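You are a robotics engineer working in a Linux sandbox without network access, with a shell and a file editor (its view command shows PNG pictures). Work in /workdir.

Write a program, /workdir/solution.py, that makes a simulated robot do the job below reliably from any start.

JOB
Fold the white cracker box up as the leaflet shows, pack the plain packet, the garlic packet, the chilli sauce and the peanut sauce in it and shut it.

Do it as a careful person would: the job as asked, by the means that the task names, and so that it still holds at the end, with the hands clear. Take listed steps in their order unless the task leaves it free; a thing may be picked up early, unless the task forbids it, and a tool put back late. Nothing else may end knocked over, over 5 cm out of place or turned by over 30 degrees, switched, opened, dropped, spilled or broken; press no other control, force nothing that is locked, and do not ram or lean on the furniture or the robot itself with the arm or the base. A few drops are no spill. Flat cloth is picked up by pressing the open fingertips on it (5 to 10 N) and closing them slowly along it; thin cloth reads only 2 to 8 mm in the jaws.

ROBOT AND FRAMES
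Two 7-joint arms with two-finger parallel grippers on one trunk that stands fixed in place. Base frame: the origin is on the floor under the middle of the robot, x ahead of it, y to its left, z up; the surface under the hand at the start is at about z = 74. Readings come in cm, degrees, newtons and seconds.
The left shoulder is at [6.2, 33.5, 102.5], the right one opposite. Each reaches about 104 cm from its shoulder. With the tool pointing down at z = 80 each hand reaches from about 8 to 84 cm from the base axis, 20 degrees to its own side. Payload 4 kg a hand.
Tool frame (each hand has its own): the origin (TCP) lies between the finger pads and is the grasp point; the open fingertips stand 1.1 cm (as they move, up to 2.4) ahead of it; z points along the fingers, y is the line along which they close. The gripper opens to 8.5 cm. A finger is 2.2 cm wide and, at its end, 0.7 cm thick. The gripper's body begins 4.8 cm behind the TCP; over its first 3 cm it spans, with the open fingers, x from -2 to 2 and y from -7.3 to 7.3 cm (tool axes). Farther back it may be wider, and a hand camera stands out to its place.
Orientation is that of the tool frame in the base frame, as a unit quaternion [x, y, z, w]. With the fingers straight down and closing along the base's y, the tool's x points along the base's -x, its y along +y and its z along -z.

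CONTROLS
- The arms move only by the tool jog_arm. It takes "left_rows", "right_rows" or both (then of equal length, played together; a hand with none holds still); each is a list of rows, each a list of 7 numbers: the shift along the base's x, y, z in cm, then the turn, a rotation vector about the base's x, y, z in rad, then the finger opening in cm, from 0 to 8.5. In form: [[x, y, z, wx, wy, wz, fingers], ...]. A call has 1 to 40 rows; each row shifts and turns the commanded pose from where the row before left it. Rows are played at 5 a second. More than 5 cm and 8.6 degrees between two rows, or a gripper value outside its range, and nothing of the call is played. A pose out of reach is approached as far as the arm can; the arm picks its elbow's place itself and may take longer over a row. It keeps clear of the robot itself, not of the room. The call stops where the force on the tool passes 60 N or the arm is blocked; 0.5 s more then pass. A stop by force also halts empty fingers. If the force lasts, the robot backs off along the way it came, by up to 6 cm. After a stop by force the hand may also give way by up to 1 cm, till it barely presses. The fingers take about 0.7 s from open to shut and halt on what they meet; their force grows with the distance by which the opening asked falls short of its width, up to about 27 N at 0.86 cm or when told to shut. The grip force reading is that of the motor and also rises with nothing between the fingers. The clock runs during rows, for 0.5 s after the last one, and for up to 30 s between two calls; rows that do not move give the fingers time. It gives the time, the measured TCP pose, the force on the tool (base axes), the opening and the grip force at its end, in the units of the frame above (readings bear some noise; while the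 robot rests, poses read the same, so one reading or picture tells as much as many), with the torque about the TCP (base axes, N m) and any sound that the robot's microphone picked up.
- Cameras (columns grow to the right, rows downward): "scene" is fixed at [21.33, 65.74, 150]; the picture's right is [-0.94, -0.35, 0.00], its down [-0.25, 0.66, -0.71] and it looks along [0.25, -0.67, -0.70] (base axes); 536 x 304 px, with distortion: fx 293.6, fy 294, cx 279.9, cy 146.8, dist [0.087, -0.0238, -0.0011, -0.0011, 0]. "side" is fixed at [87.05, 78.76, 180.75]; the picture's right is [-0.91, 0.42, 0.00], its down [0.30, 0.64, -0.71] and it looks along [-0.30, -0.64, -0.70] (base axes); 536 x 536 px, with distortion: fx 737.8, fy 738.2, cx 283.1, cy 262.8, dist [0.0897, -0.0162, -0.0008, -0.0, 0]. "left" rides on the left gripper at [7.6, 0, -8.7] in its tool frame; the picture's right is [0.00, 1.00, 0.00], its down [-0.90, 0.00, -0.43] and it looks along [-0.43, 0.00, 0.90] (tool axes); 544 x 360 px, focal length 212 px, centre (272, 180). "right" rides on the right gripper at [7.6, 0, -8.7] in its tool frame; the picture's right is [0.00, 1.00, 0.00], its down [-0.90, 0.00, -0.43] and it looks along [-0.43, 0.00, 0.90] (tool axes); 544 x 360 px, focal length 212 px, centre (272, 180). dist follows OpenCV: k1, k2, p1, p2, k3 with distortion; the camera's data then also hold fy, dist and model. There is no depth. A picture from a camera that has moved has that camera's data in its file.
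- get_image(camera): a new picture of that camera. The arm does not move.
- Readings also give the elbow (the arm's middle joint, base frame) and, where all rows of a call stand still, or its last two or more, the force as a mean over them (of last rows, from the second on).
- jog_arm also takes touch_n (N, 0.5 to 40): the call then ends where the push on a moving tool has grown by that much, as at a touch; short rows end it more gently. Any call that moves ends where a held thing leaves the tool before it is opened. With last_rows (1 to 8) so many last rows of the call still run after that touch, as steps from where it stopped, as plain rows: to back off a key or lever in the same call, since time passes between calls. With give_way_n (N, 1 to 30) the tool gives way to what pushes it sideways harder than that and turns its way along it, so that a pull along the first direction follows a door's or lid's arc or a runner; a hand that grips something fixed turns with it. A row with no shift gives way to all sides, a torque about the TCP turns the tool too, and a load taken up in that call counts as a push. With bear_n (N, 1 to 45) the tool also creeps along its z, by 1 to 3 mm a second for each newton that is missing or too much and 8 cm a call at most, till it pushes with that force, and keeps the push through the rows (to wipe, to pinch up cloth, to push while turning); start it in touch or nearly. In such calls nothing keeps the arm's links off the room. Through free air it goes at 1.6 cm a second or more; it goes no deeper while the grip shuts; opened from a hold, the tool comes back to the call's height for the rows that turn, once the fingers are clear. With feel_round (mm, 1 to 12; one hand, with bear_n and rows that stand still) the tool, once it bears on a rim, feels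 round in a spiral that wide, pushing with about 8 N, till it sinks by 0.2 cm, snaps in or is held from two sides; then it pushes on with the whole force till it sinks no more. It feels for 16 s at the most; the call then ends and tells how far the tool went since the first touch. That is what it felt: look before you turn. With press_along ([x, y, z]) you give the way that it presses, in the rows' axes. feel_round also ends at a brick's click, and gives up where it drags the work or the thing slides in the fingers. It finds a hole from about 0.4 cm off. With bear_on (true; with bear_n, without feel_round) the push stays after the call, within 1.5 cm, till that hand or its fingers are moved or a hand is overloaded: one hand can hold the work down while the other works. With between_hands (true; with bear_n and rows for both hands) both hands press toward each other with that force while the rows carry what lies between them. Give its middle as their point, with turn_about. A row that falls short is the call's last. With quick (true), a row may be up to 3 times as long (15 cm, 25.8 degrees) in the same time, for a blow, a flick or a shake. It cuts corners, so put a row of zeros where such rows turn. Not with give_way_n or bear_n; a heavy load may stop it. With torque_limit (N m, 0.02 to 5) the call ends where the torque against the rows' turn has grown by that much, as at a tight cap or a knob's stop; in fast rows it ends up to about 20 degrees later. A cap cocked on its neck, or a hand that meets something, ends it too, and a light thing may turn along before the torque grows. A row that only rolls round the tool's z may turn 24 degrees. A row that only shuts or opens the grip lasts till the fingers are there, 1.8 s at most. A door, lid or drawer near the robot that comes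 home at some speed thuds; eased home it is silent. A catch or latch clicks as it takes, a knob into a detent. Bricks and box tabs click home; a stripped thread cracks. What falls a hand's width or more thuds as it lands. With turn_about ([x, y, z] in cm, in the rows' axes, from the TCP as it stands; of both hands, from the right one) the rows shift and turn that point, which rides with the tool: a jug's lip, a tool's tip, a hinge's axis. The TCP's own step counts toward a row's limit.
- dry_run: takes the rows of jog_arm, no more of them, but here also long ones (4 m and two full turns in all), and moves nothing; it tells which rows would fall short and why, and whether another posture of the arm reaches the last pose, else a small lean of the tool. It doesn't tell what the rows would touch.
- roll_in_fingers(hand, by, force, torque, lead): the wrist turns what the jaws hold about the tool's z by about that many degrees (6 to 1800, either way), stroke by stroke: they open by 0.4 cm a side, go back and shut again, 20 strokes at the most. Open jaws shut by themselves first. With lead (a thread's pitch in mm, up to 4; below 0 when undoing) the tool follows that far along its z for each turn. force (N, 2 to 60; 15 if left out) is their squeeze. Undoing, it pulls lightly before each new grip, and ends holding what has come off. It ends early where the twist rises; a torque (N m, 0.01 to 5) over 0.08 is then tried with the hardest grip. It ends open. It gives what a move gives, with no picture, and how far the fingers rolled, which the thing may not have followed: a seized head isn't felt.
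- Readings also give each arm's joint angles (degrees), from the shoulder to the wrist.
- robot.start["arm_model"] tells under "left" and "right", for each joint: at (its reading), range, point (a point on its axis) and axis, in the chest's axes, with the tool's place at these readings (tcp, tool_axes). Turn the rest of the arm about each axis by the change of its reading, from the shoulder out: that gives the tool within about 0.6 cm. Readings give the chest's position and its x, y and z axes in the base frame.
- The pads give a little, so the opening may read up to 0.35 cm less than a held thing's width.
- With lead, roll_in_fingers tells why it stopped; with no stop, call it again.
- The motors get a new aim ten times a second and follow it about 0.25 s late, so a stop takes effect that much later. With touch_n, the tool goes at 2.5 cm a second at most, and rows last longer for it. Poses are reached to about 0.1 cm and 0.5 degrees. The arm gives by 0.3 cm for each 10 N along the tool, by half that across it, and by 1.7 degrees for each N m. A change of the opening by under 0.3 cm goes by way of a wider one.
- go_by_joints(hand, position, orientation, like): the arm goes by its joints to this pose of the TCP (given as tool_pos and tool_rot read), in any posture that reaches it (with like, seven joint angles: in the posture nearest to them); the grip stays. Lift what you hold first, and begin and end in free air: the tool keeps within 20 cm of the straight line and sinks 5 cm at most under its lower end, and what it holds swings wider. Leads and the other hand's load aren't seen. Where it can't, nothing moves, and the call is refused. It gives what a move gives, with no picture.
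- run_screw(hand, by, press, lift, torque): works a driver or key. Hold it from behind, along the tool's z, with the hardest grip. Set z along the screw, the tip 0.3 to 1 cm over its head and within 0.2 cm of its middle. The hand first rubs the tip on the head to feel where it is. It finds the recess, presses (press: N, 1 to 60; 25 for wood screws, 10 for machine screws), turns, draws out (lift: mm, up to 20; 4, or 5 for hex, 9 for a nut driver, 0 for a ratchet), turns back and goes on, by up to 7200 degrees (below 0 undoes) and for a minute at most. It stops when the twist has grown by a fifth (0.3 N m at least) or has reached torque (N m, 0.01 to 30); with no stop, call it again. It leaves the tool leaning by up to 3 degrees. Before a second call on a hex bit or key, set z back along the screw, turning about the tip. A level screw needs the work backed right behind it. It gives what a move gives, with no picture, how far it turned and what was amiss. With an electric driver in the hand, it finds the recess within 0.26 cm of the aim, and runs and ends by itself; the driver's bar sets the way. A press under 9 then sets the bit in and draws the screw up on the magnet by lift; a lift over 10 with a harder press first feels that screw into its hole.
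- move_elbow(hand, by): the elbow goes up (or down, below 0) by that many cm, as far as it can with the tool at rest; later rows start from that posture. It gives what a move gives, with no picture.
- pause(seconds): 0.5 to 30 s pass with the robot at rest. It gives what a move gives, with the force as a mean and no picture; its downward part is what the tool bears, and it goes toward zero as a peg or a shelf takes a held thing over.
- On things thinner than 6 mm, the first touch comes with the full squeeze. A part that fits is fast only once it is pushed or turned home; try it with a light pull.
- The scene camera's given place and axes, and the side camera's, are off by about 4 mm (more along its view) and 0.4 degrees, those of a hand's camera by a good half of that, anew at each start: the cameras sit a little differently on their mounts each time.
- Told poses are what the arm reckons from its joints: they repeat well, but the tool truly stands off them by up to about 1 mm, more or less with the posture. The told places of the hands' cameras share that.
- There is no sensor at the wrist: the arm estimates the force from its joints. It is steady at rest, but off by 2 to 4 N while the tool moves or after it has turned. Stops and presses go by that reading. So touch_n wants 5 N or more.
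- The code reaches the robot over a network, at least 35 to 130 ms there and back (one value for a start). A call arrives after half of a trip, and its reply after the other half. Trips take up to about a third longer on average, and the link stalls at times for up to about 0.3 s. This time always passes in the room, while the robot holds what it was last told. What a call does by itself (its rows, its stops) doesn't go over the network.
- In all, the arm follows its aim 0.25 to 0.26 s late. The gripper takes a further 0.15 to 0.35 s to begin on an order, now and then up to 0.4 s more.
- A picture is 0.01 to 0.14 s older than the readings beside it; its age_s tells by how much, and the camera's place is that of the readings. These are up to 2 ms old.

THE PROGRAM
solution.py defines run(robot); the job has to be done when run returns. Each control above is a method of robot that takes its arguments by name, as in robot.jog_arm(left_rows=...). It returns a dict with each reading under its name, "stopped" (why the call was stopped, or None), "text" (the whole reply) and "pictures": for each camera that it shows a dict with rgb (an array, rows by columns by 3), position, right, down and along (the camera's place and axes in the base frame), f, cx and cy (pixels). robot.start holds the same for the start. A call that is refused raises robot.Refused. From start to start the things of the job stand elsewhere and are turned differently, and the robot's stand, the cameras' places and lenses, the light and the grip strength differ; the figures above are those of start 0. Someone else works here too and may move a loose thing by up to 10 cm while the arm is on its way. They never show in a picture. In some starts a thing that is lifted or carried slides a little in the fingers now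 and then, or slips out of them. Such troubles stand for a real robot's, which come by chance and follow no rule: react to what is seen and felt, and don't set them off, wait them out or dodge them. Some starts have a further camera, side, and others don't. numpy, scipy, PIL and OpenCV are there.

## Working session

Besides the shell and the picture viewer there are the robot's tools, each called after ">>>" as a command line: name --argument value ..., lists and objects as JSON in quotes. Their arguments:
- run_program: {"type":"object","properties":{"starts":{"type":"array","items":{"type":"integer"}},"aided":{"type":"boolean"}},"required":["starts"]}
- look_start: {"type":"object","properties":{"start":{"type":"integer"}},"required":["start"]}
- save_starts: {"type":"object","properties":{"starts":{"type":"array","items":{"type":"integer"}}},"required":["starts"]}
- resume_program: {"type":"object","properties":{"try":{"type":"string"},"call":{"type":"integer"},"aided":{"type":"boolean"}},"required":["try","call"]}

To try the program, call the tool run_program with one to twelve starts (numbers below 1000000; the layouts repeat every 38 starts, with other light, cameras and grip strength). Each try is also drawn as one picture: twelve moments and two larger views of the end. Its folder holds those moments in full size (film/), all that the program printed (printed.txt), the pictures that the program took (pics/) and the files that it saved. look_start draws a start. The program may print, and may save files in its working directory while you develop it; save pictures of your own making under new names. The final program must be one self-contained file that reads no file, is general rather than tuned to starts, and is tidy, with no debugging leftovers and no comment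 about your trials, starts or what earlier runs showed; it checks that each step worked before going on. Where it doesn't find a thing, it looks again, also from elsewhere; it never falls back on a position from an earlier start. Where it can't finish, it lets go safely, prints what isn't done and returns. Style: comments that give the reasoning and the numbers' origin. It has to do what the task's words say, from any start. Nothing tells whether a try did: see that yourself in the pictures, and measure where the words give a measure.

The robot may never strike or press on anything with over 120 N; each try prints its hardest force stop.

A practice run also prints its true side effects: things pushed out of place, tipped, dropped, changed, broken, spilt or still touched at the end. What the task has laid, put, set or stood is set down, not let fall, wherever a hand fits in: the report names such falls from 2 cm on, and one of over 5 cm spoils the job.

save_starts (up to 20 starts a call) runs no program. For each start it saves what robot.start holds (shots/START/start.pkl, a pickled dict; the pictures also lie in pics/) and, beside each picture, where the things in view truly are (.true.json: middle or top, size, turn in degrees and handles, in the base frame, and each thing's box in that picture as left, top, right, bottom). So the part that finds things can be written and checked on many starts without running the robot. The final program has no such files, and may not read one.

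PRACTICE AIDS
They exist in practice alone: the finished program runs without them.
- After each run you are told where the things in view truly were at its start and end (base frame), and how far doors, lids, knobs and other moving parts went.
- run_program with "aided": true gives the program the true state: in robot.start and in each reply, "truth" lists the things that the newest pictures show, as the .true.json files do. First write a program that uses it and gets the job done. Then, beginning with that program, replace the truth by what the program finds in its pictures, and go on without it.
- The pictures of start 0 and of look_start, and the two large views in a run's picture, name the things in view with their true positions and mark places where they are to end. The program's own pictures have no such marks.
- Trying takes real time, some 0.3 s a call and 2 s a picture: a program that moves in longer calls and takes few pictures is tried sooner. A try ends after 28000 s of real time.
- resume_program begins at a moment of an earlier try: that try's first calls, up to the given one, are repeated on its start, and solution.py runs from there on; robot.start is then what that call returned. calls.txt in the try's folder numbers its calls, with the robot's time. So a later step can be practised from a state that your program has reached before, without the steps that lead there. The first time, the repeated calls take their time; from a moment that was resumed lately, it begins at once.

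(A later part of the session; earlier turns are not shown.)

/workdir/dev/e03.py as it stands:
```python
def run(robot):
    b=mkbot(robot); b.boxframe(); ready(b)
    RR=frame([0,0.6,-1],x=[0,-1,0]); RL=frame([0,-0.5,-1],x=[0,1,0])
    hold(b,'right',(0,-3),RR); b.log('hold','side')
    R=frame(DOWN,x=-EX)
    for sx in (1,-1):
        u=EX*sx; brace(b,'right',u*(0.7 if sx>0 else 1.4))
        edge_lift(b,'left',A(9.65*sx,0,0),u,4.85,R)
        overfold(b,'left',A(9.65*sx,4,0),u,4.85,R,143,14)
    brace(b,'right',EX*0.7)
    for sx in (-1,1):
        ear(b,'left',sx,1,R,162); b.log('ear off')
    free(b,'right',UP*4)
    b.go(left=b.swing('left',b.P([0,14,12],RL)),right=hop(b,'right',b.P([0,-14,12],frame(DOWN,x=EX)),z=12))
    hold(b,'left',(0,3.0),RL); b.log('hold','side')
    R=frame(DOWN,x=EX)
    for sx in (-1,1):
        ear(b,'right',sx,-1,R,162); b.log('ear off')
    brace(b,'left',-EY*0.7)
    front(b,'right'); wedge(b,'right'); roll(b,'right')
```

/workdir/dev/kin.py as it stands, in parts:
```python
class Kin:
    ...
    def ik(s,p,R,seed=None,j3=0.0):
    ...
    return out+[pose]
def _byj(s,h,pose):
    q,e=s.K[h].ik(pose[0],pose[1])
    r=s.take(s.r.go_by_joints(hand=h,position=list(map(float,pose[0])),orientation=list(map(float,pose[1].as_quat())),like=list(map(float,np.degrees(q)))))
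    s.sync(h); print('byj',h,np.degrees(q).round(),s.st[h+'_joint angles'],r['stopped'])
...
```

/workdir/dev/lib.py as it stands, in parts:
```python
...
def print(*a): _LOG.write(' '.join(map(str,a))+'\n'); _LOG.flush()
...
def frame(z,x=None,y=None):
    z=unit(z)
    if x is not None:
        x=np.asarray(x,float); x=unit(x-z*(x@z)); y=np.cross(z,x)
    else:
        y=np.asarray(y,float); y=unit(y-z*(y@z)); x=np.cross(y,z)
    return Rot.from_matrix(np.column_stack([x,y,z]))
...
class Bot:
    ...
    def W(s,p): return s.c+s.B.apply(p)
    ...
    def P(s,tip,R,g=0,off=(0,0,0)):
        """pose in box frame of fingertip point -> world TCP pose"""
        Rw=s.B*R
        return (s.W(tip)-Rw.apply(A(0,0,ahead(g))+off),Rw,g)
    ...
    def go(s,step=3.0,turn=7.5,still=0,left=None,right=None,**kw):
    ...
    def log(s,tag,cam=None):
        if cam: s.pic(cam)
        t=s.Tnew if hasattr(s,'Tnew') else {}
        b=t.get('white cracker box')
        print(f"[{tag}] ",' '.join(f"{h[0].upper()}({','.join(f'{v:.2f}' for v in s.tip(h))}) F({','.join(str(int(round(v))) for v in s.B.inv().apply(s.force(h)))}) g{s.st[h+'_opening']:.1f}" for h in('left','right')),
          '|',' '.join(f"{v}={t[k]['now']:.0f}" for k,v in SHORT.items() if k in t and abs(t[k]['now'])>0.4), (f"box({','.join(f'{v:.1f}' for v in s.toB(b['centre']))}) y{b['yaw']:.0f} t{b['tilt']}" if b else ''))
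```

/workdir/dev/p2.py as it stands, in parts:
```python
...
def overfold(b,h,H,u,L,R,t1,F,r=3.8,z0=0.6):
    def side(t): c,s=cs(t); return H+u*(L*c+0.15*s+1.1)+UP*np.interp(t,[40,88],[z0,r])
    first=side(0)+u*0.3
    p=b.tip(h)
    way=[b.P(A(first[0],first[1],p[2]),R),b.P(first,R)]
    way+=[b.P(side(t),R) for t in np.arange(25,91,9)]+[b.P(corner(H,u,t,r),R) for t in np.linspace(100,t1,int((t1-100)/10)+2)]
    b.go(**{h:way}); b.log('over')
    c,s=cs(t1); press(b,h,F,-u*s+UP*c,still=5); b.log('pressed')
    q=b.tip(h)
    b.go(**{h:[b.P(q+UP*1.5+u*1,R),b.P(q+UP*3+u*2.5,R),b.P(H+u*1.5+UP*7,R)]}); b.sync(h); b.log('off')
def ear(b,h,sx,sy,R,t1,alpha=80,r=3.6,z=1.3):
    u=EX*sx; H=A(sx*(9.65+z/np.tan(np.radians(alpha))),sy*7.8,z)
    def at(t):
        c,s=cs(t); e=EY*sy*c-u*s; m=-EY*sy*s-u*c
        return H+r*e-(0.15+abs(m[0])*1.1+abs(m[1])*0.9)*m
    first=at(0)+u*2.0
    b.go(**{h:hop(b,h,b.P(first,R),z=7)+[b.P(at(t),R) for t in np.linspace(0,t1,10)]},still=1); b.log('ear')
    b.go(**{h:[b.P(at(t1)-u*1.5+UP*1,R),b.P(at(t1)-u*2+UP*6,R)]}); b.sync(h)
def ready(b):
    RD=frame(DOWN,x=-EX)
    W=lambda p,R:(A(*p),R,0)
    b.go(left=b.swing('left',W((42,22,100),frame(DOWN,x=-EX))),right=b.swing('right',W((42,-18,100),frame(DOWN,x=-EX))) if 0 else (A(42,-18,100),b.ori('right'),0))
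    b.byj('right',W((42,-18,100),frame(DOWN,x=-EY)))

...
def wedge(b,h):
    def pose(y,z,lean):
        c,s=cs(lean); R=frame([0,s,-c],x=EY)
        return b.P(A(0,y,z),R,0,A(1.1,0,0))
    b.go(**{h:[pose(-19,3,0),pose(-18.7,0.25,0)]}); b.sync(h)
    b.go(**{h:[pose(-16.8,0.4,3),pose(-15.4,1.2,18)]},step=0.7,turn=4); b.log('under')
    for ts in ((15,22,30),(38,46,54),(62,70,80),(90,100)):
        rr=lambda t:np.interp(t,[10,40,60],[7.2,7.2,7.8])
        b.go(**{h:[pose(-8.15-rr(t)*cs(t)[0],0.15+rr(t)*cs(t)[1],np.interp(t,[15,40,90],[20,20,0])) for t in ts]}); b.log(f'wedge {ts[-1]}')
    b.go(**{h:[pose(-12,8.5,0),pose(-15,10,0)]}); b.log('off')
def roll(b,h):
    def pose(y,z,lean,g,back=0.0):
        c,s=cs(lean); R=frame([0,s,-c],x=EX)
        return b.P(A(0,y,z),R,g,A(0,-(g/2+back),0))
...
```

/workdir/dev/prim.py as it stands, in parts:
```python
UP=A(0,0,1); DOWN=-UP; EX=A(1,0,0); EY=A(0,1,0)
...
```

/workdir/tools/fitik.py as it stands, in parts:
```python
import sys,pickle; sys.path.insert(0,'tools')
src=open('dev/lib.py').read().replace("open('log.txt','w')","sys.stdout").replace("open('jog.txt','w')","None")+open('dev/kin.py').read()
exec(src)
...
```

>>> resume_program --try "022_start0" --call 51 --aided true

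```text
start 0: the program ran to its end; ended at 139 s after 15 calls; force stops 0; side effects: order box is still touched; picture: runs/024_start0/film.png
truly, at the start (base frame, cm): white cracker box middle [42.6, 1.0, 74.1], turned 7.0 degrees; plain packet middle [37.1, -39.3, 75.7], turned -35.0 degrees; white cracker box inside top [42.6, 1.2, 74.3], turned 7.0 degrees; garlic packet middle [51.4, -29.9, 75.7], turned 180.0 degrees; chilli sauce middle [38.8, -28.4, 75.7], turned 44.0 degrees; peanut sauce middle [59.7, -17.4, 75.7], turned 169.0 degrees; white cracker box left side middle [30.6, -0.6, 74.1], turned to -0.0 degrees (shut 90.0, open 0.0); white cracker box back wall middle [41.2, 11.5, 74.1], turned to -0.0 degrees (shut 90.0, open 0.0); white cracker box left back ear middle [29.3, 9.9, 74.1], turned to 0.0 degrees (shut 90.0, open 0.0); white cracker box front wall middle [44.0, -9.5, 74.1], turned to -0.0 degrees (shut 90.0, open 0.0); white cracker box left front ear middle [32.0, -11.2, 74.1], turned to -0.0 degrees (shut 90.0, open 0.0); white cracker box wall top middle [44.3, -12.2, 74.1], turned to -0.0 degrees (shut 90.0, open 0.0); white cracker box right side middle [54.6, 2.5, 74.1], turned to 0.0 degrees (shut 90.0, open 0.0); white cracker box lid middle [39.9, 21.4, 74.1], turned to -0.0 degrees (shut 90.0, open 0.0); white cracker box right back ear middle [53.2, 13.0, 74.1], turned to 0.0 degrees (shut 90.0, open 0.0); white cracker box left lid wing middle [28.9, 20.3, 74.1], turned to 0.0 degrees (shut 90.0, open 0.0)
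truly, at the end (base frame, cm): white cracker box middle [43.2, 0.6, 74.1], turned 7.0 degrees; plain packet middle [37.1, -39.3, 75.7], turned -35.0 degrees; white cracker box inside top [43.2, 0.8, 74.3], turned 7.0 degrees; garlic packet middle [51.4, -29.9, 75.7], turned 180.0 degrees; chilli sauce middle [38.8, -28.4, 75.7], turned 44.0 degrees; peanut sauce middle [59.7, -17.4, 75.7], turned 169.0 degrees; white cracker box inner wall middle [44.2, -7.3, 80.0], turned to 15.3 degrees (shut 90.0, open 0.0); white cracker box back wall middle [42.0, 11.1, 74.2], turned to 0.4 degrees (shut 90.0, open 0.0); white cracker box wall top middle [44.5, -9.5, 78.6], turned to 74.4 degrees (shut 90.0, open 0.0); white cracker box left back ear middle [33.9, 7.7, 77.5], turned to 83.9 degrees (shut 90.0, open 0.0); white cracker box front wall middle [44.3, -8.6, 76.3], turned to 61.0 degrees (shut 90.0, open 0.0); white cracker box right back ear middle [50.6, 9.9, 77.5], turned to 79.3 degrees (shut 90.0, open 0.0); white cracker box left front ear middle [36.0, -7.7, 77.6], turned to 97.6 degrees (shut 90.0, open 0.0); white cracker box right front ear middle [52.3, -5.8, 77.6], turned to 97.5 degrees (shut 90.0, open 0.0); white cracker box left side middle [32.5, -0.7, 76.3], turned to 62.2 degrees (shut 90.0, open 0.0); white cracker box right side middle [53.9, 1.9, 76.3], turned to 62.2 degrees (shut 90.0, open 0.0)
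truly, parts that move: white cracker box left side turns from 90 (shut) to 0 (open) degrees: -0 at the start, -0 to 69.3 on the way, 62.2 at the end; white cracker box back wall turns from 90 (shut) to 0 (open) degrees: -0 at the start, -0 to 0.4 on the way, 0.4 at the end; white cracker box left back ear turns from 90 (shut) to 0 (open) degrees: 0 at the start, 0 to 83.9 on the way, 83.9 at the end; white cracker box front wall turns from 90 (shut) to 0 (open) degrees: -0 at the start, -0 to 108.7 on the way, 61 at the end; white cracker box left front ear turns from 90 (shut) to 0 (open) degrees: -0 at the start, -0 to 169.8 on the way, 97.6 at the end; white cracker box wall top turns from 90 (shut) to 0 (open) degrees: -0 at the start, -0 to 133 on the way, 74.4 at the end; white cracker box right side turns from 90 (shut) to 0 (open) degrees: 0 at the start, 0 to 70.3 on the way, 62.2 at the end; white cracker box lid turns from 90 (shut) to 0 (open) degrees: -0 at the start, -0.4 to -0 on the way, -0.4 at the end
```

```bash
cd /workdir; cat > lg <<'E'
#!/bin/bash
cd /workdir; d=$(ls -d runs/* | tail -1); echo $d; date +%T; cat $d/log.txt | sed 's/ g0.0//g'
E
cat > pv <<'E'
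#!/usr/bin/env python3
import cv2,glob,numpy as np,sys
d=sorted(glob.glob('/workdir/runs/*'))[-1]; pat=sys.argv[1]; n=int(sys.argv[2])
f=sorted(glob.glob(f'{d}/pics/*{pat}*.png'))[-n:]; im=[cv2.imread(x) for x in f]
H=max(i.shape[0] for i in im); W=max(i.shape[1] for i in im); im=[cv2.copyMakeBorder(i,0,H-i.shape[0],0,W-i.shape[1],0) for i in im]
if len(im)%2 and len(im)>1: im.append(im[0]*0)
cv2.imwrite('/workdir/view/a.png',np.vstack([np.hstack(im[i:i+2]) for i in range(0,len(im),2)])); print([x.split('/')[-1] for x in f])
E
chmod +x pv; ./lg | sed 's/ L([^)]*) F([^)]*)//'; ./pv _ 4
```

```text
runs/024_start0
01:56:25
[behind]  R(0.04,-17.73,5.53) F(2,1,1) | LS=69 RS=70 LFE=84 RFE=79 LBE=84 RBE=79 FW=43 WT=1 IW=14 box(0.0,0.0,0.1) y7 t0
[upright]  R(-0.04,-7.36,7.79) F(2,-2,1) | LS=69 RS=70 LFE=100 RFE=100 LBE=84 RBE=79 FW=94 WT=6 IW=20 box(0.0,0.0,0.1) y7 t0
[top]  R(-0.02,-4.41,5.93) F(1,-3,6) | LS=67 RS=68 LFE=146 RFE=149 LBE=84 RBE=79 FW=106 WT=28 IW=32 box(0.0,0.0,0.1) y7 t0
[straddle]  R(0.04,-6.11,4.07) F(2,2,8) g5.2 | LS=63 RS=64 LFE=146 RFE=146 LBE=84 RBE=79 FW=108 WT=34 IW=32 box(0.0,0.0,0.1) y7 t0
[down 24]  R(0.06,-5.76,3.36) F(3,5,7) g4.2 | LS=63 RS=63 LFE=163 RFE=163 LBE=84 RBE=79 FW=109 WT=58 IW=33 box(0.0,0.0,0.1) y7 t0
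[down 48]  R(0.05,-6.20,2.78) F(2,3,6) g3.0 | LS=62 RS=63 LFE=170 RFE=170 LBE=84 RBE=79 FW=105 WT=92 IW=29 box(0.0,0.0,0.1) y7 t0
[down 72]  R(0.06,-6.90,2.68) F(-1,2,12) g2.2 | LS=62 RS=63 LFE=168 RFE=168 LBE=84 RBE=79 FW=97 WT=118 IW=23 box(-0.0,-0.1,0.1) y7 t0
[down 90]  R(0.08,-7.40,2.75) F(-1,1,12) g1.9 | LS=62 RS=62 LFE=166 RFE=166 LBE=84 RBE=79 FW=90 WT=133 IW=14 box(-0.0,-0.1,0.1) y7 t0
[pinch]  R(0.07,-7.42,2.75) F(-2,0,13) g1.8 | LS=62 RS=62 LFE=166 RFE=166 LBE=84 RBE=79 FW=90 WT=133 IW=14 box(-0.0,-0.1,0.1) y7 t0
[]
[open]  R(0.15,-7.40,2.94) F(2,1,3) g3.1 | LS=62 RS=62 LFE=161 RFE=161 LBE=84 RBE=79 FW=82 WT=116 IW=19 box(-0.0,-0.1,0.1) y7 t0
[up]  R(-0.08,-7.69,9.08) F(1,1,0) g3.0 | LS=62 RS=62 LFE=98 RFE=98 LBE=84 RBE=79 FW=61 WT=74 IW=15 box(-0.0,-0.1,0.1) y7 t0
['077_right.png', '081_right.png', '088_side.png', '089_right.png']
```

```bash
cd /workdir
python3 - <<'E'
s=open('dev/p2.py').read()
s=s.replace("b.byj('right',W((42,-18,100),frame(DOWN,x=-EY)))","b.byj('right',W((42,-18,100),frame(DOWN,x=-EY)),40)")
s=s.replace("b.P(q+UP*1.5+u*1,R),b.P(q+UP*3+u*2.5,R)","b.P(q+UP*2.5+u*0.8,R),b.P(q+UP*4.5+u*2.5,R)").replace("b.P(H+u*1.5+UP*7,R)","b.P(H+u*2.0+UP*7,R)")
s=s.replace("""    b.go(**{h:[pose(-12,8.5,0),pose(-15,10,0)]}); b.log('off')""","""    b.go(**{h:[pose(-12,8.5,0),pose(-16,10,0)]}); b.log('off')""")
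s=s.replace("for ts in ((15,22,30),(38,46,54),(62,70,80),(90,100)):","for ts in ((15,22,30,38,46,54,62,70,80,90,98),):")
open('dev/p2.py','w').write(s)
s=open('dev/kin.py').read()
s=s.replace("def _byj(s,h,pose):\n    q,e=s.K[h].ik(pose[0],pose[1])","def _byj(s,h,pose,j3=0):\n    q,e=s.K[h].ik(pose[0],pose[1],j3=np.radians(j3))")
open('dev/kin.py','w').write(s)
s=open('dev/e03.py').read()
s=s.replace("R,143,14)","R,165,25)").replace("ear(b,'left',sx,1,R,162)","ear(b,'left',sx,1,R,162,88)").replace("ear(b,'right',sx,-1,R,162)","ear(b,'right',sx,-1,R,150,88)")
open('dev/e03.py','w').write(s)
E
./mk prim.py p2.py e03.py
```

```text
(no output)
```

>>> run_program --starts '[7]' --aided true

```text
start 7: the program ran to its end; ended at 138 s after 63 calls; force stops 1, the hardest at 69 N; side effects: order box back is still touched; picture: runs/025_start7/film.png
truly, at the start (base frame, cm): white cracker box middle [45.6, -4.6, 74.1], turned 0.0 degrees; plain packet middle [35.3, -30.5, 75.7], turned -83.0 degrees; white cracker box inside top [45.6, -4.4, 74.3], turned 0.0 degrees; garlic packet middle [67.6, -37.6, 75.7], turned 12.0 degrees; chilli sauce middle [47.7, -29.3, 75.7], turned 129.0 degrees; peanut sauce middle [51.8, -37.8, 75.7], turned -55.0 degrees; white cracker box left side middle [33.6, -4.7, 74.1], turned to 0.0 degrees (shut 90.0, open 0.0); white cracker box left back ear middle [33.5, 5.8, 74.1], turned to 0.0 degrees (shut 90.0, open 0.0); white cracker box back wall middle [45.6, 6.0, 74.1], turned to -0.0 degrees (shut 90.0, open 0.0); white cracker box left front ear middle [33.7, -15.4, 74.1], turned to -0.0 degrees (shut 90.0, open 0.0); white cracker box front wall middle [45.7, -15.2, 74.1], turned to -0.0 degrees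 (shut 90.0, open 0.0); white cracker box inner wall middle [45.8, -20.6, 74.1], turned to 0.0 degrees (shut 90.0, open 0.0); white cracker box left lid wing middle [34.4, 16.3, 74.1], turned to 0.0 degrees (shut 90.0, open 0.0); white cracker box wall top middle [45.8, -17.9, 74.1], turned to -0.0 degrees (shut 90.0, open 0.0); white cracker box lid middle [45.5, 16.0, 74.1], turned to 0.0 degrees (shut 90.0, open 0.0); white cracker box right side middle [57.7, -4.5, 74.1], turned to 0.0 degrees (shut 90.0, open 0.0)
truly, at the end (base frame, cm): white cracker box middle [52.6, -9.7, 74.1], turned 9.0 degrees; plain packet middle [35.3, -30.5, 75.7], turned -83.0 degrees; white cracker box inside top [52.6, -9.5, 74.3], turned 9.0 degrees; garlic packet middle [67.6, -37.6, 75.7], turned 12.0 degrees; chilli sauce middle [48.4, -31.1, 75.7], turned 110.0 degrees; peanut sauce middle [51.8, -37.8, 75.7], turned -55.0 degrees; white cracker box back wall middle [50.9, 0.7, 74.1], turned to 0.2 degrees (shut 90.0, open 0.0); white cracker box left back ear middle [39.8, -1.5, 76.3], turned to -28.1 degrees (shut 90.0, open 0.0); white cracker box left side middle [42.8, -11.3, 76.5], turned to 81.7 degrees (shut 90.0, open 0.0); white cracker box lid middle [49.2, 10.7, 74.2], turned to 0.1 degrees (shut 90.0, open 0.0); white cracker box left lid wing middle [38.3, 9.2, 74.2], turned to 0.1 degrees (shut 90.0, open 0.0); white cracker box left front ear middle [42.8, -21.7, 76.3], turned to -34.3 degrees (shut 90.0, open 0.0); white cracker box front wall middle [54.3, -20.1, 74.2], turned to -0.1 degrees (shut 90.0, open 0.0); white cracker box right back ear middle [62.1, 2.2, 76.3], turned to -27.1 degrees (shut 90.0, open 0.0); white cracker box right side middle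 [62.6, -8.0, 76.5], turned to 80.0 degrees (shut 90.0, open 0.0); white cracker box wall top middle [54.8, -22.8, 74.2], turned to 0.1 degrees (shut 90.0, open 0.0)
truly, parts that move: white cracker box left side turns from 90 (shut) to 0 (open) degrees: 0 at the start, 0 to 159.9 on the way, 81.7 at the end; white cracker box left back ear turns from 90 (shut) to 0 (open) degrees: 0 at the start, -73.7 to 0.1 on the way, -28.1 at the end; white cracker box back wall turns from 90 (shut) to 0 (open) degrees: -0 at the start, -0 to 0.2 on the way, 0.2 at the end; white cracker box left front ear turns from 90 (shut) to 0 (open) degrees: -0 at the start, -73.7 to -0 on the way, -34.3 at the end; white cracker box front wall turns from 90 (shut) to 0 (open) degrees: -0 at the start, -0.1 to -0 on the way, -0.1 at the end; white cracker box inner wall turns from 90 (shut) to 0 (open) degrees: 0 at the start, 0 to 0 on the way, 0 at the end; white cracker box left lid wing turns from 90 (shut) to 0 (open) degrees: 0 at the start, 0 to 0.1 on the way, 0.1 at the end; white cracker box wall top turns from 90 (shut) to 0 (open) degrees: -0 at the start, -0 to 0.1 on the way, 0.1 at the end
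```

```bash
cd /workdir; ./lg | grep -v "^.down\]\|^.bear" | sed 's/ t0$//'; ./pv _ 4
```

```text
runs/025_start7
02:01:15
byj right [  54.   16.   40.  100.  -11.   68. -101.] [53.1, 15.5, 39.2, 100.3, -10.4, 67.8, -101.0] None
[hold]  L(-3.63,26.50,23.58) F(0,1,0) R(0.02,-3.00,0.73) F(-11,-7,38) |  box(0.0,0.0,0.1) y0
[lifted]  L(12.67,0.10,4.48) F(8,2,10) R(0.13,-2.93,0.75) F(-17,-8,42) | RS=67 box(0.1,0.1,0.1) y1
  !short left 1.5 1.6 
[free]  L(15.87,0.07,4.32) F(-1,1,0) R(0.14,-2.93,0.75) F(-18,-8,42) | RS=30 box(0.1,0.1,0.1) y1
  !short left 1.5 1.1 
[over]  L(7.99,4.03,2.51) F(3,4,15) R(0.18,-2.92,0.75) F(-17,-8,41) | RS=142 RFE=-13 RBE=-13 box(0.2,0.1,0.1) y1
[pressed]  L(7.58,4.01,1.75) F(1,6,20) R(0.18,-2.91,0.75) F(-16,-8,42) | RS=155 RFE=-55 RBE=-55 box(0.2,0.1,0.1) y1
  !short left 1.6 0.7 
[off]  L(11.02,4.00,5.48) F(-1,2,-3) R(0.19,-2.91,0.75) F(-17,-7,41) | RS=81 RFE=-32 RBE=-32 box(0.2,0.1,0.1) y1
[lifted]  L(-13.70,0.18,3.46) F(-18,6,10) R(0.37,-2.87,0.75) F(3,-2,40) | LS=47 RS=81 RFE=-32 RBE=-32 box(0.4,0.1,0.1) y0
[free]  L(-16.73,-0.00,4.18) F(2,-2,-1) R(0.37,-2.87,0.75) F(2,-3,40) | LS=18 RS=81 RFE=-32 RBE=-32 box(0.4,0.1,0.1) y0
[over]  L(-7.54,3.97,2.26) F(-13,5,19) R(0.37,-2.87,0.75) F(3,-2,40) | LS=144 RS=81 LFE=-19 RFE=-32 LBE=-19 box(0.4,0.1,0.1) y0
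[pressed]  L(-7.06,3.94,1.41) F(-6,4,16) R(0.37,-2.87,0.75) F(3,-2,40) | LS=160 RS=81 LFE=-74 RFE=-32 LBE=-74 box(0.4,0.1,0.1) y0
[off]  L(-11.59,4.08,6.25) F(2,1,0) R(0.37,-2.87,0.75) F(2,-2,40) | LS=82 RS=81 LFE=-34 RFE=-32 LBE=-34 RBE=-32 box(0.4,0.1,0.1) y0
  stopped: stopped in row 8 (left hand): the force on the tool passed its limit at 69 N (the readings
[ear]  L(-12.65,11.60,4.03) F(-2,1,4) R(0.47,-3.00,0.81) F(-3,-3,4) | LS=81 RS=81 LFE=-34 RFE=-31 LBE=-34 box(0.4,0.1,0.2) y0
[ear off]  L(-5.16,4.83,7.16) F(0,2,-3) R(0.56,-2.95,0.79) F(-1,-2,4) | LS=82 RS=80 LFE=-34 LBE=-28 box(6.5,-4.5,0.1) y9
[ear]  L(7.05,4.74,1.32) F(0,2,-3) R(0.54,-2.91,0.79) F(0,-2,4) | LS=82 RS=80 LFE=-34 LBE=-28 RBE=-27 box(6.5,-4.4,0.1) y9
[ear off]  L(5.07,4.79,7.33) F(1,1,-1) R(0.54,-2.91,0.78) F(0,-2,4) | LS=82 RS=80 LFE=-34 LBE=-28 RBE=-27 box(6.5,-4.4,0.1) y9
[hold]  L(-0.11,2.83,0.67) F(-11,11,38) R(-0.01,-13.86,12.01) F(-2,-1,-3) | LS=82 RS=80 LFE=-34 LBE=-28 RBE=-27 box(6.5,-4.5,0.1) y9
[ear]  L(-0.01,2.75,0.69) F(-12,11,40) R(-6.61,-5.36,1.34) F(-1,0,-3) | LS=82 RS=80 LFE=-34 LBE=-28 RBE=-27 box(6.6,-4.5,0.1) y9
[ear off]  L(-0.00,2.73,0.70) F(-12,10,40) R(-4.60,-5.38,7.30) F(0,0,-3) | LS=82 RS=80 LFE=-34 LBE=-28 RBE=-27 box(6.6,-4.6,0.1) y9
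[ear]  L(0.04,2.70,0.70) F(-12,10,41) R(6.57,-5.48,1.29) F(-2,-1,-3) | LS=82 RS=80 LFE=-34 RFE=-27 LBE=-28 box(6.7,-4.6,0.1) y9
[ear off]  L(0.04,2.73,0.69) F(-12,10,41) R(4.60,-5.47,7.34) F(-1,-1,-4) | LS=82 RS=80 LFE=-34 LBE=-28 RBE=-27 box(6.7,-4.6,0.1) y9
[lifted]  L(0.25,2.37,0.71) F(-10,14,41) R(-0.00,-8.05,3.26) F(-1,0,-2) | LS=82 LFE=-34 LBE=-28 RBE=-27 box(6.9,-4.9,0.1) y9
[free]  L(0.26,2.35,0.71) F(-10,14,41) R(-0.04,-12.27,4.22) F(0,1,-2) | LS=82 LFE=-34 LBE=-28 RBE=-27 box(6.9,-4.9,0.1) y9
[under]  L(0.27,2.31,0.66) F(-9,14,40) R(-0.01,-16.37,0.87) F(-2,-1,-2) | LS=82 LFE=-34 LBE=-28 RBE=-27 box(6.9,-4.9,0.1) y9
[wedge 98]  L(0.30,2.28,0.66) F(-10,14,41) R(0.02,-8.12,7.85) F(-1,-1,-2) | LS=82 RS=80 LFE=-34 LBE=-28 RBE=-27 box(6.9,-5.0,0.1) y9
[off]  L(0.31,2.27,0.66) F(-10,14,41) R(-0.05,-17.05,10.02) F(0,0,-2) | LS=82 LFE=-34 LBE=-28 RBE=-27 box(7.0,-5.0,0.1) y9
[behind]  L(0.34,2.25,0.68) F(-10,14,42) R(-0.07,-17.68,5.49) F(-2,-1,-3) | LS=82 LFE=-34 LBE=-28 RBE=-27 box(7.0,-5.0,0.1) y9
[upright]  L(0.34,2.23,0.68) F(-9,14,42) R(0.09,-7.25,7.90) F(-1,-1,-3) | LS=82 RS=80 LFE=-34 LBE=-28 RBE=-27 box(7.0,-5.0,0.1) y9
[top]  L(0.35,2.23,0.68) F(-9,14,41) R(0.14,-4.18,5.81) F(-1,0,-3) | LS=82 RS=80 LFE=-34 LBE=-28 RBE=-27 box(7.0,-5.0,0.1) y9
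[straddle]  L(0.36,2.20,0.69) F(-8,13,41) R(0.12,-6.11,3.82) F(-2,-1,-3) g5.2 | LS=82 RS=80 LFE=-34 LBE=-28 RBE=-27 box(7.0,-5.1,0.1) y9
[down 24]  L(0.36,2.20,0.68) F(-8,12,42) R(0.13,-6.13,3.05) F(-2,-2,-4) g4.0 | LS=82 RS=80 LFE=-34 LBE=-28 RBE=-27 box(7.0,-5.1,0.1) y9
[down 48]  L(0.34,2.18,0.70) F(-8,13,41) R(0.08,-6.47,2.57) F(-2,0,-3) g3.0 | LS=82 RS=80 LFE=-34 LBE=-28 RBE=-27 box(7.0,-5.1,0.1) y9
[down 72]  L(0.34,2.18,0.70) F(-9,12,42) R(0.09,-7.14,2.15) F(-2,0,-3) g1.8 | LS=82 RS=80 LFE=-34 LBE=-28 RBE=-27 box(7.0,-5.1,0.1) y9
[down 90]  L(0.34,2.17,0.70) F(-8,12,42) R(0.08,-7.58,2.12) F(-1,0,-4) g0.8 | LS=82 LFE=-34 LBE=-28 RBE=-27 box(7.0,-5.1,0.1) y9
[pinch]  L(0.35,2.17,0.70) F(-8,12,42) R(0.10,-7.60,2.12) F(-2,-1,-4) | LS=82 LFE=-34 LBE=-28 RBE=-27 box(7.0,-5.1,0.1) y9
[]
[open]  L(0.35,2.16,0.70) F(-8,12,41) R(0.11,-7.56,2.18) F(-2,-1,-3) g3.0 | LS=82 LFE=-34 LBE=-28 RBE=-27 box(7.0,-5.1,0.1) y9
[up]  L(0.35,2.15,0.70) F(-8,12,41) R(0.06,-7.63,9.25) F(-2,-1,-3) g3.0 | LS=82 RS=80 LFE=-34 LBE=-28 RBE=-27 box(7.0,-5.1,0.1) y9
['070_right.png', '074_right.png', '081_side.png', '082_right.png']
```

```bash
cd /workdir; ls; echo ------; cat dev/lib.py; echo ------; cat dev/kin.py
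```

```text
__pycache__
dev
lg
mk
pics
pv
runs
shots
solution.py
start0
tools
view
------
import numpy as np, cv2
from scipy.spatial.transform import Rotation as Rot, Slerp
np.set_printoptions(precision=2, suppress=True, linewidth=200)
_LOG=open('log.txt','w')
_J=open('jog.txt','w')
def print(*a): _LOG.write(' '.join(map(str,a))+'\n'); _LOG.flush()
A=lambda *a: np.array(a,float)
def unit(v): v=np.asarray(v,float); return v/np.linalg.norm(v)
def frame(z,x=None,y=None):
    z=unit(z)
    if x is not None:
        x=np.asarray(x,float); x=unit(x-z*(x@z)); y=np.cross(z,x)
    else:
        y=np.asarray(y,float); y=unit(y-z*(y@z)); x=np.cross(y,z)
    return Rot.from_matrix(np.column_stack([x,y,z]))
def rot(ax,deg): return Rot.from_rotvec(unit(ax)*np.radians(deg))
def ahead(g):
    return 2.4+5.715*(np.sqrt(1-(g/11.43-0.103)**2)-0.9947)
SHORT={'left side':'LS','right side':'RS','left front ear':'LFE','right front ear':'RFE','left back ear':'LBE','right back ear':'RBE','front wall':'FW','wall top':'WT','inner wall':'IW','back wall':'BW','lid':'LID','left lid wing':'LW','right lid wing':'RW','lid flap':'FL'}
class Bot:
    def __init__(s,robot):
        s.r=robot; s.st=dict(robot.start); s.cmd={}; s.T={}
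        for h in('left','right'): s.sync(h); 
        s.g={h:min(8.5,max(0,s.st[h+'_opening'])) for h in('left','right')}
        for h in s.g:
            if s.g[h]<0.15: s.g[h]=0
        s.take(robot.start)
    def pos(s,h): return np.array(s.st[h+'_tool_pos'],float)
    def ori(s,h): return Rot.from_quat(s.st[h+'_tool_rot'])
    def force(s,h): return np.array(s.st[h+'_wrist_force'],float)
    def sync(s,h): s.cmd[h]=(s.pos(h),s.ori(h))
    def take(s,r):
        s.st.update(r)
        for k in r:
            if 'sound' in k or 'heard' in k: print('  SOUND',k,r[k])
        if r.get('truth'):
            tr=r['truth']; tr=tr['things'] if isinstance(tr,dict) else tr
            s.Tnew={t['name'].replace('white cracker box ',''):t for t in tr}; s.T.update(s.Tnew)
        return r
    def boxframe(s):
        b=s.T['white cracker box']; s.c=A(b['centre'][0],b['centre'][1],74.0)
        if 'left side' in s.T and 'right side' in s.T and 0:
            d=np.array(s.T['right side']['pivot'])-s.T['left side']['pivot']; yaw=np.degrees(np.arctan2(d[1],d[0]))
        else: yaw=b['yaw']
        s.B=rot([0,0,1],yaw)
    def W(s,p): return s.c+s.B.apply(p)
    def toB(s,p): return s.B.inv().apply(np.asarray(p)-s.c)
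    def tip(s,h): return s.toB(s.pos(h)+s.ori(h).apply([0,0,ahead(s.st[h+'_opening'])]))
    def P(s,tip,R,g=0,off=(0,0,0)):
        """pose in box frame of fingertip point -> world TCP pose"""
        Rw=s.B*R
        return (s.W(tip)-Rw.apply(A(0,0,ahead(g))+off),Rw,g)
    def rows(s,h,way,step,turn):
        p,R=s.cmd[h]; g=s.g[h]; out=[]
        for (q,Q,f) in way:
            d=q-p; w=(Q*R.inv()).as_rotvec()
            n=max(1,int(np.ceil(max(np.linalg.norm(d)/step,np.degrees(np.linalg.norm(w))/turn)-1e-6)))
            for i in range(n): out.append([*(d/n),*(w/n),float(np.clip(g+(f-g)*(i+1)/n,0,8.5))])
            p,R,g=q,Q,f
        return out
    def go(s,step=3.0,turn=7.5,still=0,left=None,right=None,**kw):
        ways={h:(w if isinstance(w,list) else [w]) for h,w in(('left',left),('right',right)) if w is not None}
        rows={h:s.rows(h,w,step,turn) for h,w in ways.items()}
        n=max(map(len,rows.values()))+still
        for h in rows: rows[h]+= [[0]*6+[rows[h][-1][6]]]*(n-len(rows[h]))
        for i in range(0,n,40):
            q0={h:s.st[h+'_joint angles'] for h in rows}
            r=s.take(s.r.jog_arm(**{h+'_rows':[list(map(float,x)) for x in v[i:i+40]] for h,v in rows.items()},**kw))
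            if not kw and not r['stopped']:
                for h in rows: _J.write(repr((h,list(map(float,q0[h])),[list(map(float,x)) for x in rows[h][i:i+40]],list(map(float,r[h+'_joint angles']))))+'\n'); _J.flush()
            if r['stopped']: break
        for h,w in ways.items():
            s.g[h]=w[-1][2]
            if r['stopped'] or kw: s.sync(h)
            else:
                s.cmd[h]=w[-1][:2]
                e=np.linalg.norm(s.pos(h)-w[-1][0]); a=np.degrees((s.ori(h)*w[-1][1].inv()).magnitude())
                if e>1.2 or a>5: print('  !short',h,round(e,1),round(a,1),r['text'][:0]); s.sync(h)
        if r['stopped']: print('  stopped:',r['stopped'][:90])
        return r
    def shift(s,h,d,g=None,**kw):
        p,R=s.cmd[h]; return s.go(**{h:(p+s.B.apply(d),R,s.g[h] if g is None else g)},**kw)
    def pic(s,c): return s.take(s.r.get_image(camera=c))['pictures'][c]
    def log(s,tag,cam=None):
        if cam: s.pic(cam)
        t=s.Tnew if hasattr(s,'Tnew') else {}
        b=t.get('white cracker box')
        print(f"[{tag}] ",' '.join(f"{h[0].upper()}({','.join(f'{v:.2f}' for v in s.tip(h))}) F({','.join(str(int(round(v))) for v in s.B.inv().apply(s.force(h)))}) g{s.st[h+'_opening']:.1f}" for h in('left','right')),
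          '|',' '.join(f"{v}={t[k]['now']:.0f}" for k,v in SHORT.items() if k in t and abs(t[k]['now'])>0.4), (f"box({','.join(f'{v:.1f}' for v in s.toB(b['centre']))}) y{b['yaw']:.0f} t{b['tilt']}" if b else ''))
------

class Kin:
    def __init__(s,model,chest):
        s.at=np.radians(model['at']); s.lim=np.radians(model['range'])
        s.pt=np.array(model['point'])+chest; s.ax=np.array([unit(a) for a in model['axis']])
        s.tcp=np.array(model['tcp'])+chest; s.R0=Rot.from_matrix(np.array(model['tool_axes']).T).as_matrix()
    def fk(s,q):
        R=np.eye(3); t=np.zeros(3); P=[];Ax=[]
        M=Rot.from_rotvec(s.ax*(q-s.at)[:,None]).as_matrix()
        for i in range(7):
            P.append(R@s.pt[i]+t); Ax.append(R@s.ax[i])
            t=t+R@(s.pt[i]-M[i]@s.pt[i]); R=R@M[i]
        return R@s.tcp+t,R@s.R0,np.array(P),np.array(Ax)
    def ik(s,p,R,seed=None,j3=0.0):
        Rm=R.as_matrix()
        if seed is None:
            w=p-31*Rm[:,2]-s.pt[0]
            q=np.radians([np.degrees(np.arctan2(w[1],w[0]))*s.ax[0][2],30,0,80,0,70,0.])
            _,R1,_,Ax=s.fk(q)
            q[6]=np.arctan2(np.cross(R1[:,0],Rm[:,0])@Ax[6],R1[:,0]@Rm[:,0])
        else: q=np.array(seed,float)
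        for it in range(60):
            x,R1,P,Ax=s.fk(q)
            e=np.r_[(p-x)/30,Rot.from_matrix(Rm@R1.T).as_rotvec()]
            J=np.vstack([np.cross(Ax,x-P).T/30,Ax.T])
            Ji=J.T@np.linalg.inv(J@J.T+1e-4*np.eye(6))
            b=np.zeros(7); b[2]=j3-q[2]
            dq=Ji@e+(np.eye(7)-Ji@J)@b
            q+=dq*min(1,0.4/max(1e-9,np.abs(dq).max()))
            if np.abs(dq).max()<1e-3: break
        q=(q+np.pi)%(2*np.pi)-np.pi
        return q,np.linalg.norm(e)
def kins(start): return {h:Kin(start['arm_model'][h],np.array(start['chest position'])) for h in('left','right')}
def _joints(s,h): return np.radians(s.st[h+'_joint angles'])
def _swing(s,h,pose):
    """waypoints to pose, turning the wrist the way its joints allow"""
    K=s.K[h]; q0=_joints(s,h); q1,e=K.ik(pose[0],pose[1]); p0,R0=s.cmd[h]
    if e>0.02 or (np.abs(q1)>np.abs(K.lim).max(1)-0.03).any(): print('  !ik',h,round(e,3),np.degrees(q1).round())
    n=int(np.abs(q1-q0).max()/0.35)+1; out=[]
    for i in range(1,n):
        out.append((p0+(pose[0]-p0)*i/n,Rot.from_matrix(K.fk(q0+(q1-q0)*i/n)[1]),s.g[h]+(pose[2]-s.g[h])*i/n))
    return out+[pose]
def _byj(s,h,pose,j3=0):
    q,e=s.K[h].ik(pose[0],pose[1],j3=np.radians(j3))
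    r=s.take(s.r.go_by_joints(hand=h,position=list(map(float,pose[0])),orientation=list(map(float,pose[1].as_quat())),like=list(map(float,np.degrees(q)))))
    s.sync(h); print('byj',h,np.degrees(q).round(),s.st[h+'_joint angles'],r['stopped'])
Bot.swing=_swing; Bot.byj=_byj
def mkbot(robot,K=None):
    b=Bot(robot); b.K=kins(robot.start) if 'arm_model' in robot.start else None
    return b
def mkbot(robot):
    b=Bot(robot)
    if 'arm_model' in robot.start: b.K=kins(robot.start)
    else:
        import pickle; b.K=kins(pickle.load(open('/workdir/shots/0/start.pkl','rb')))
    return b
```

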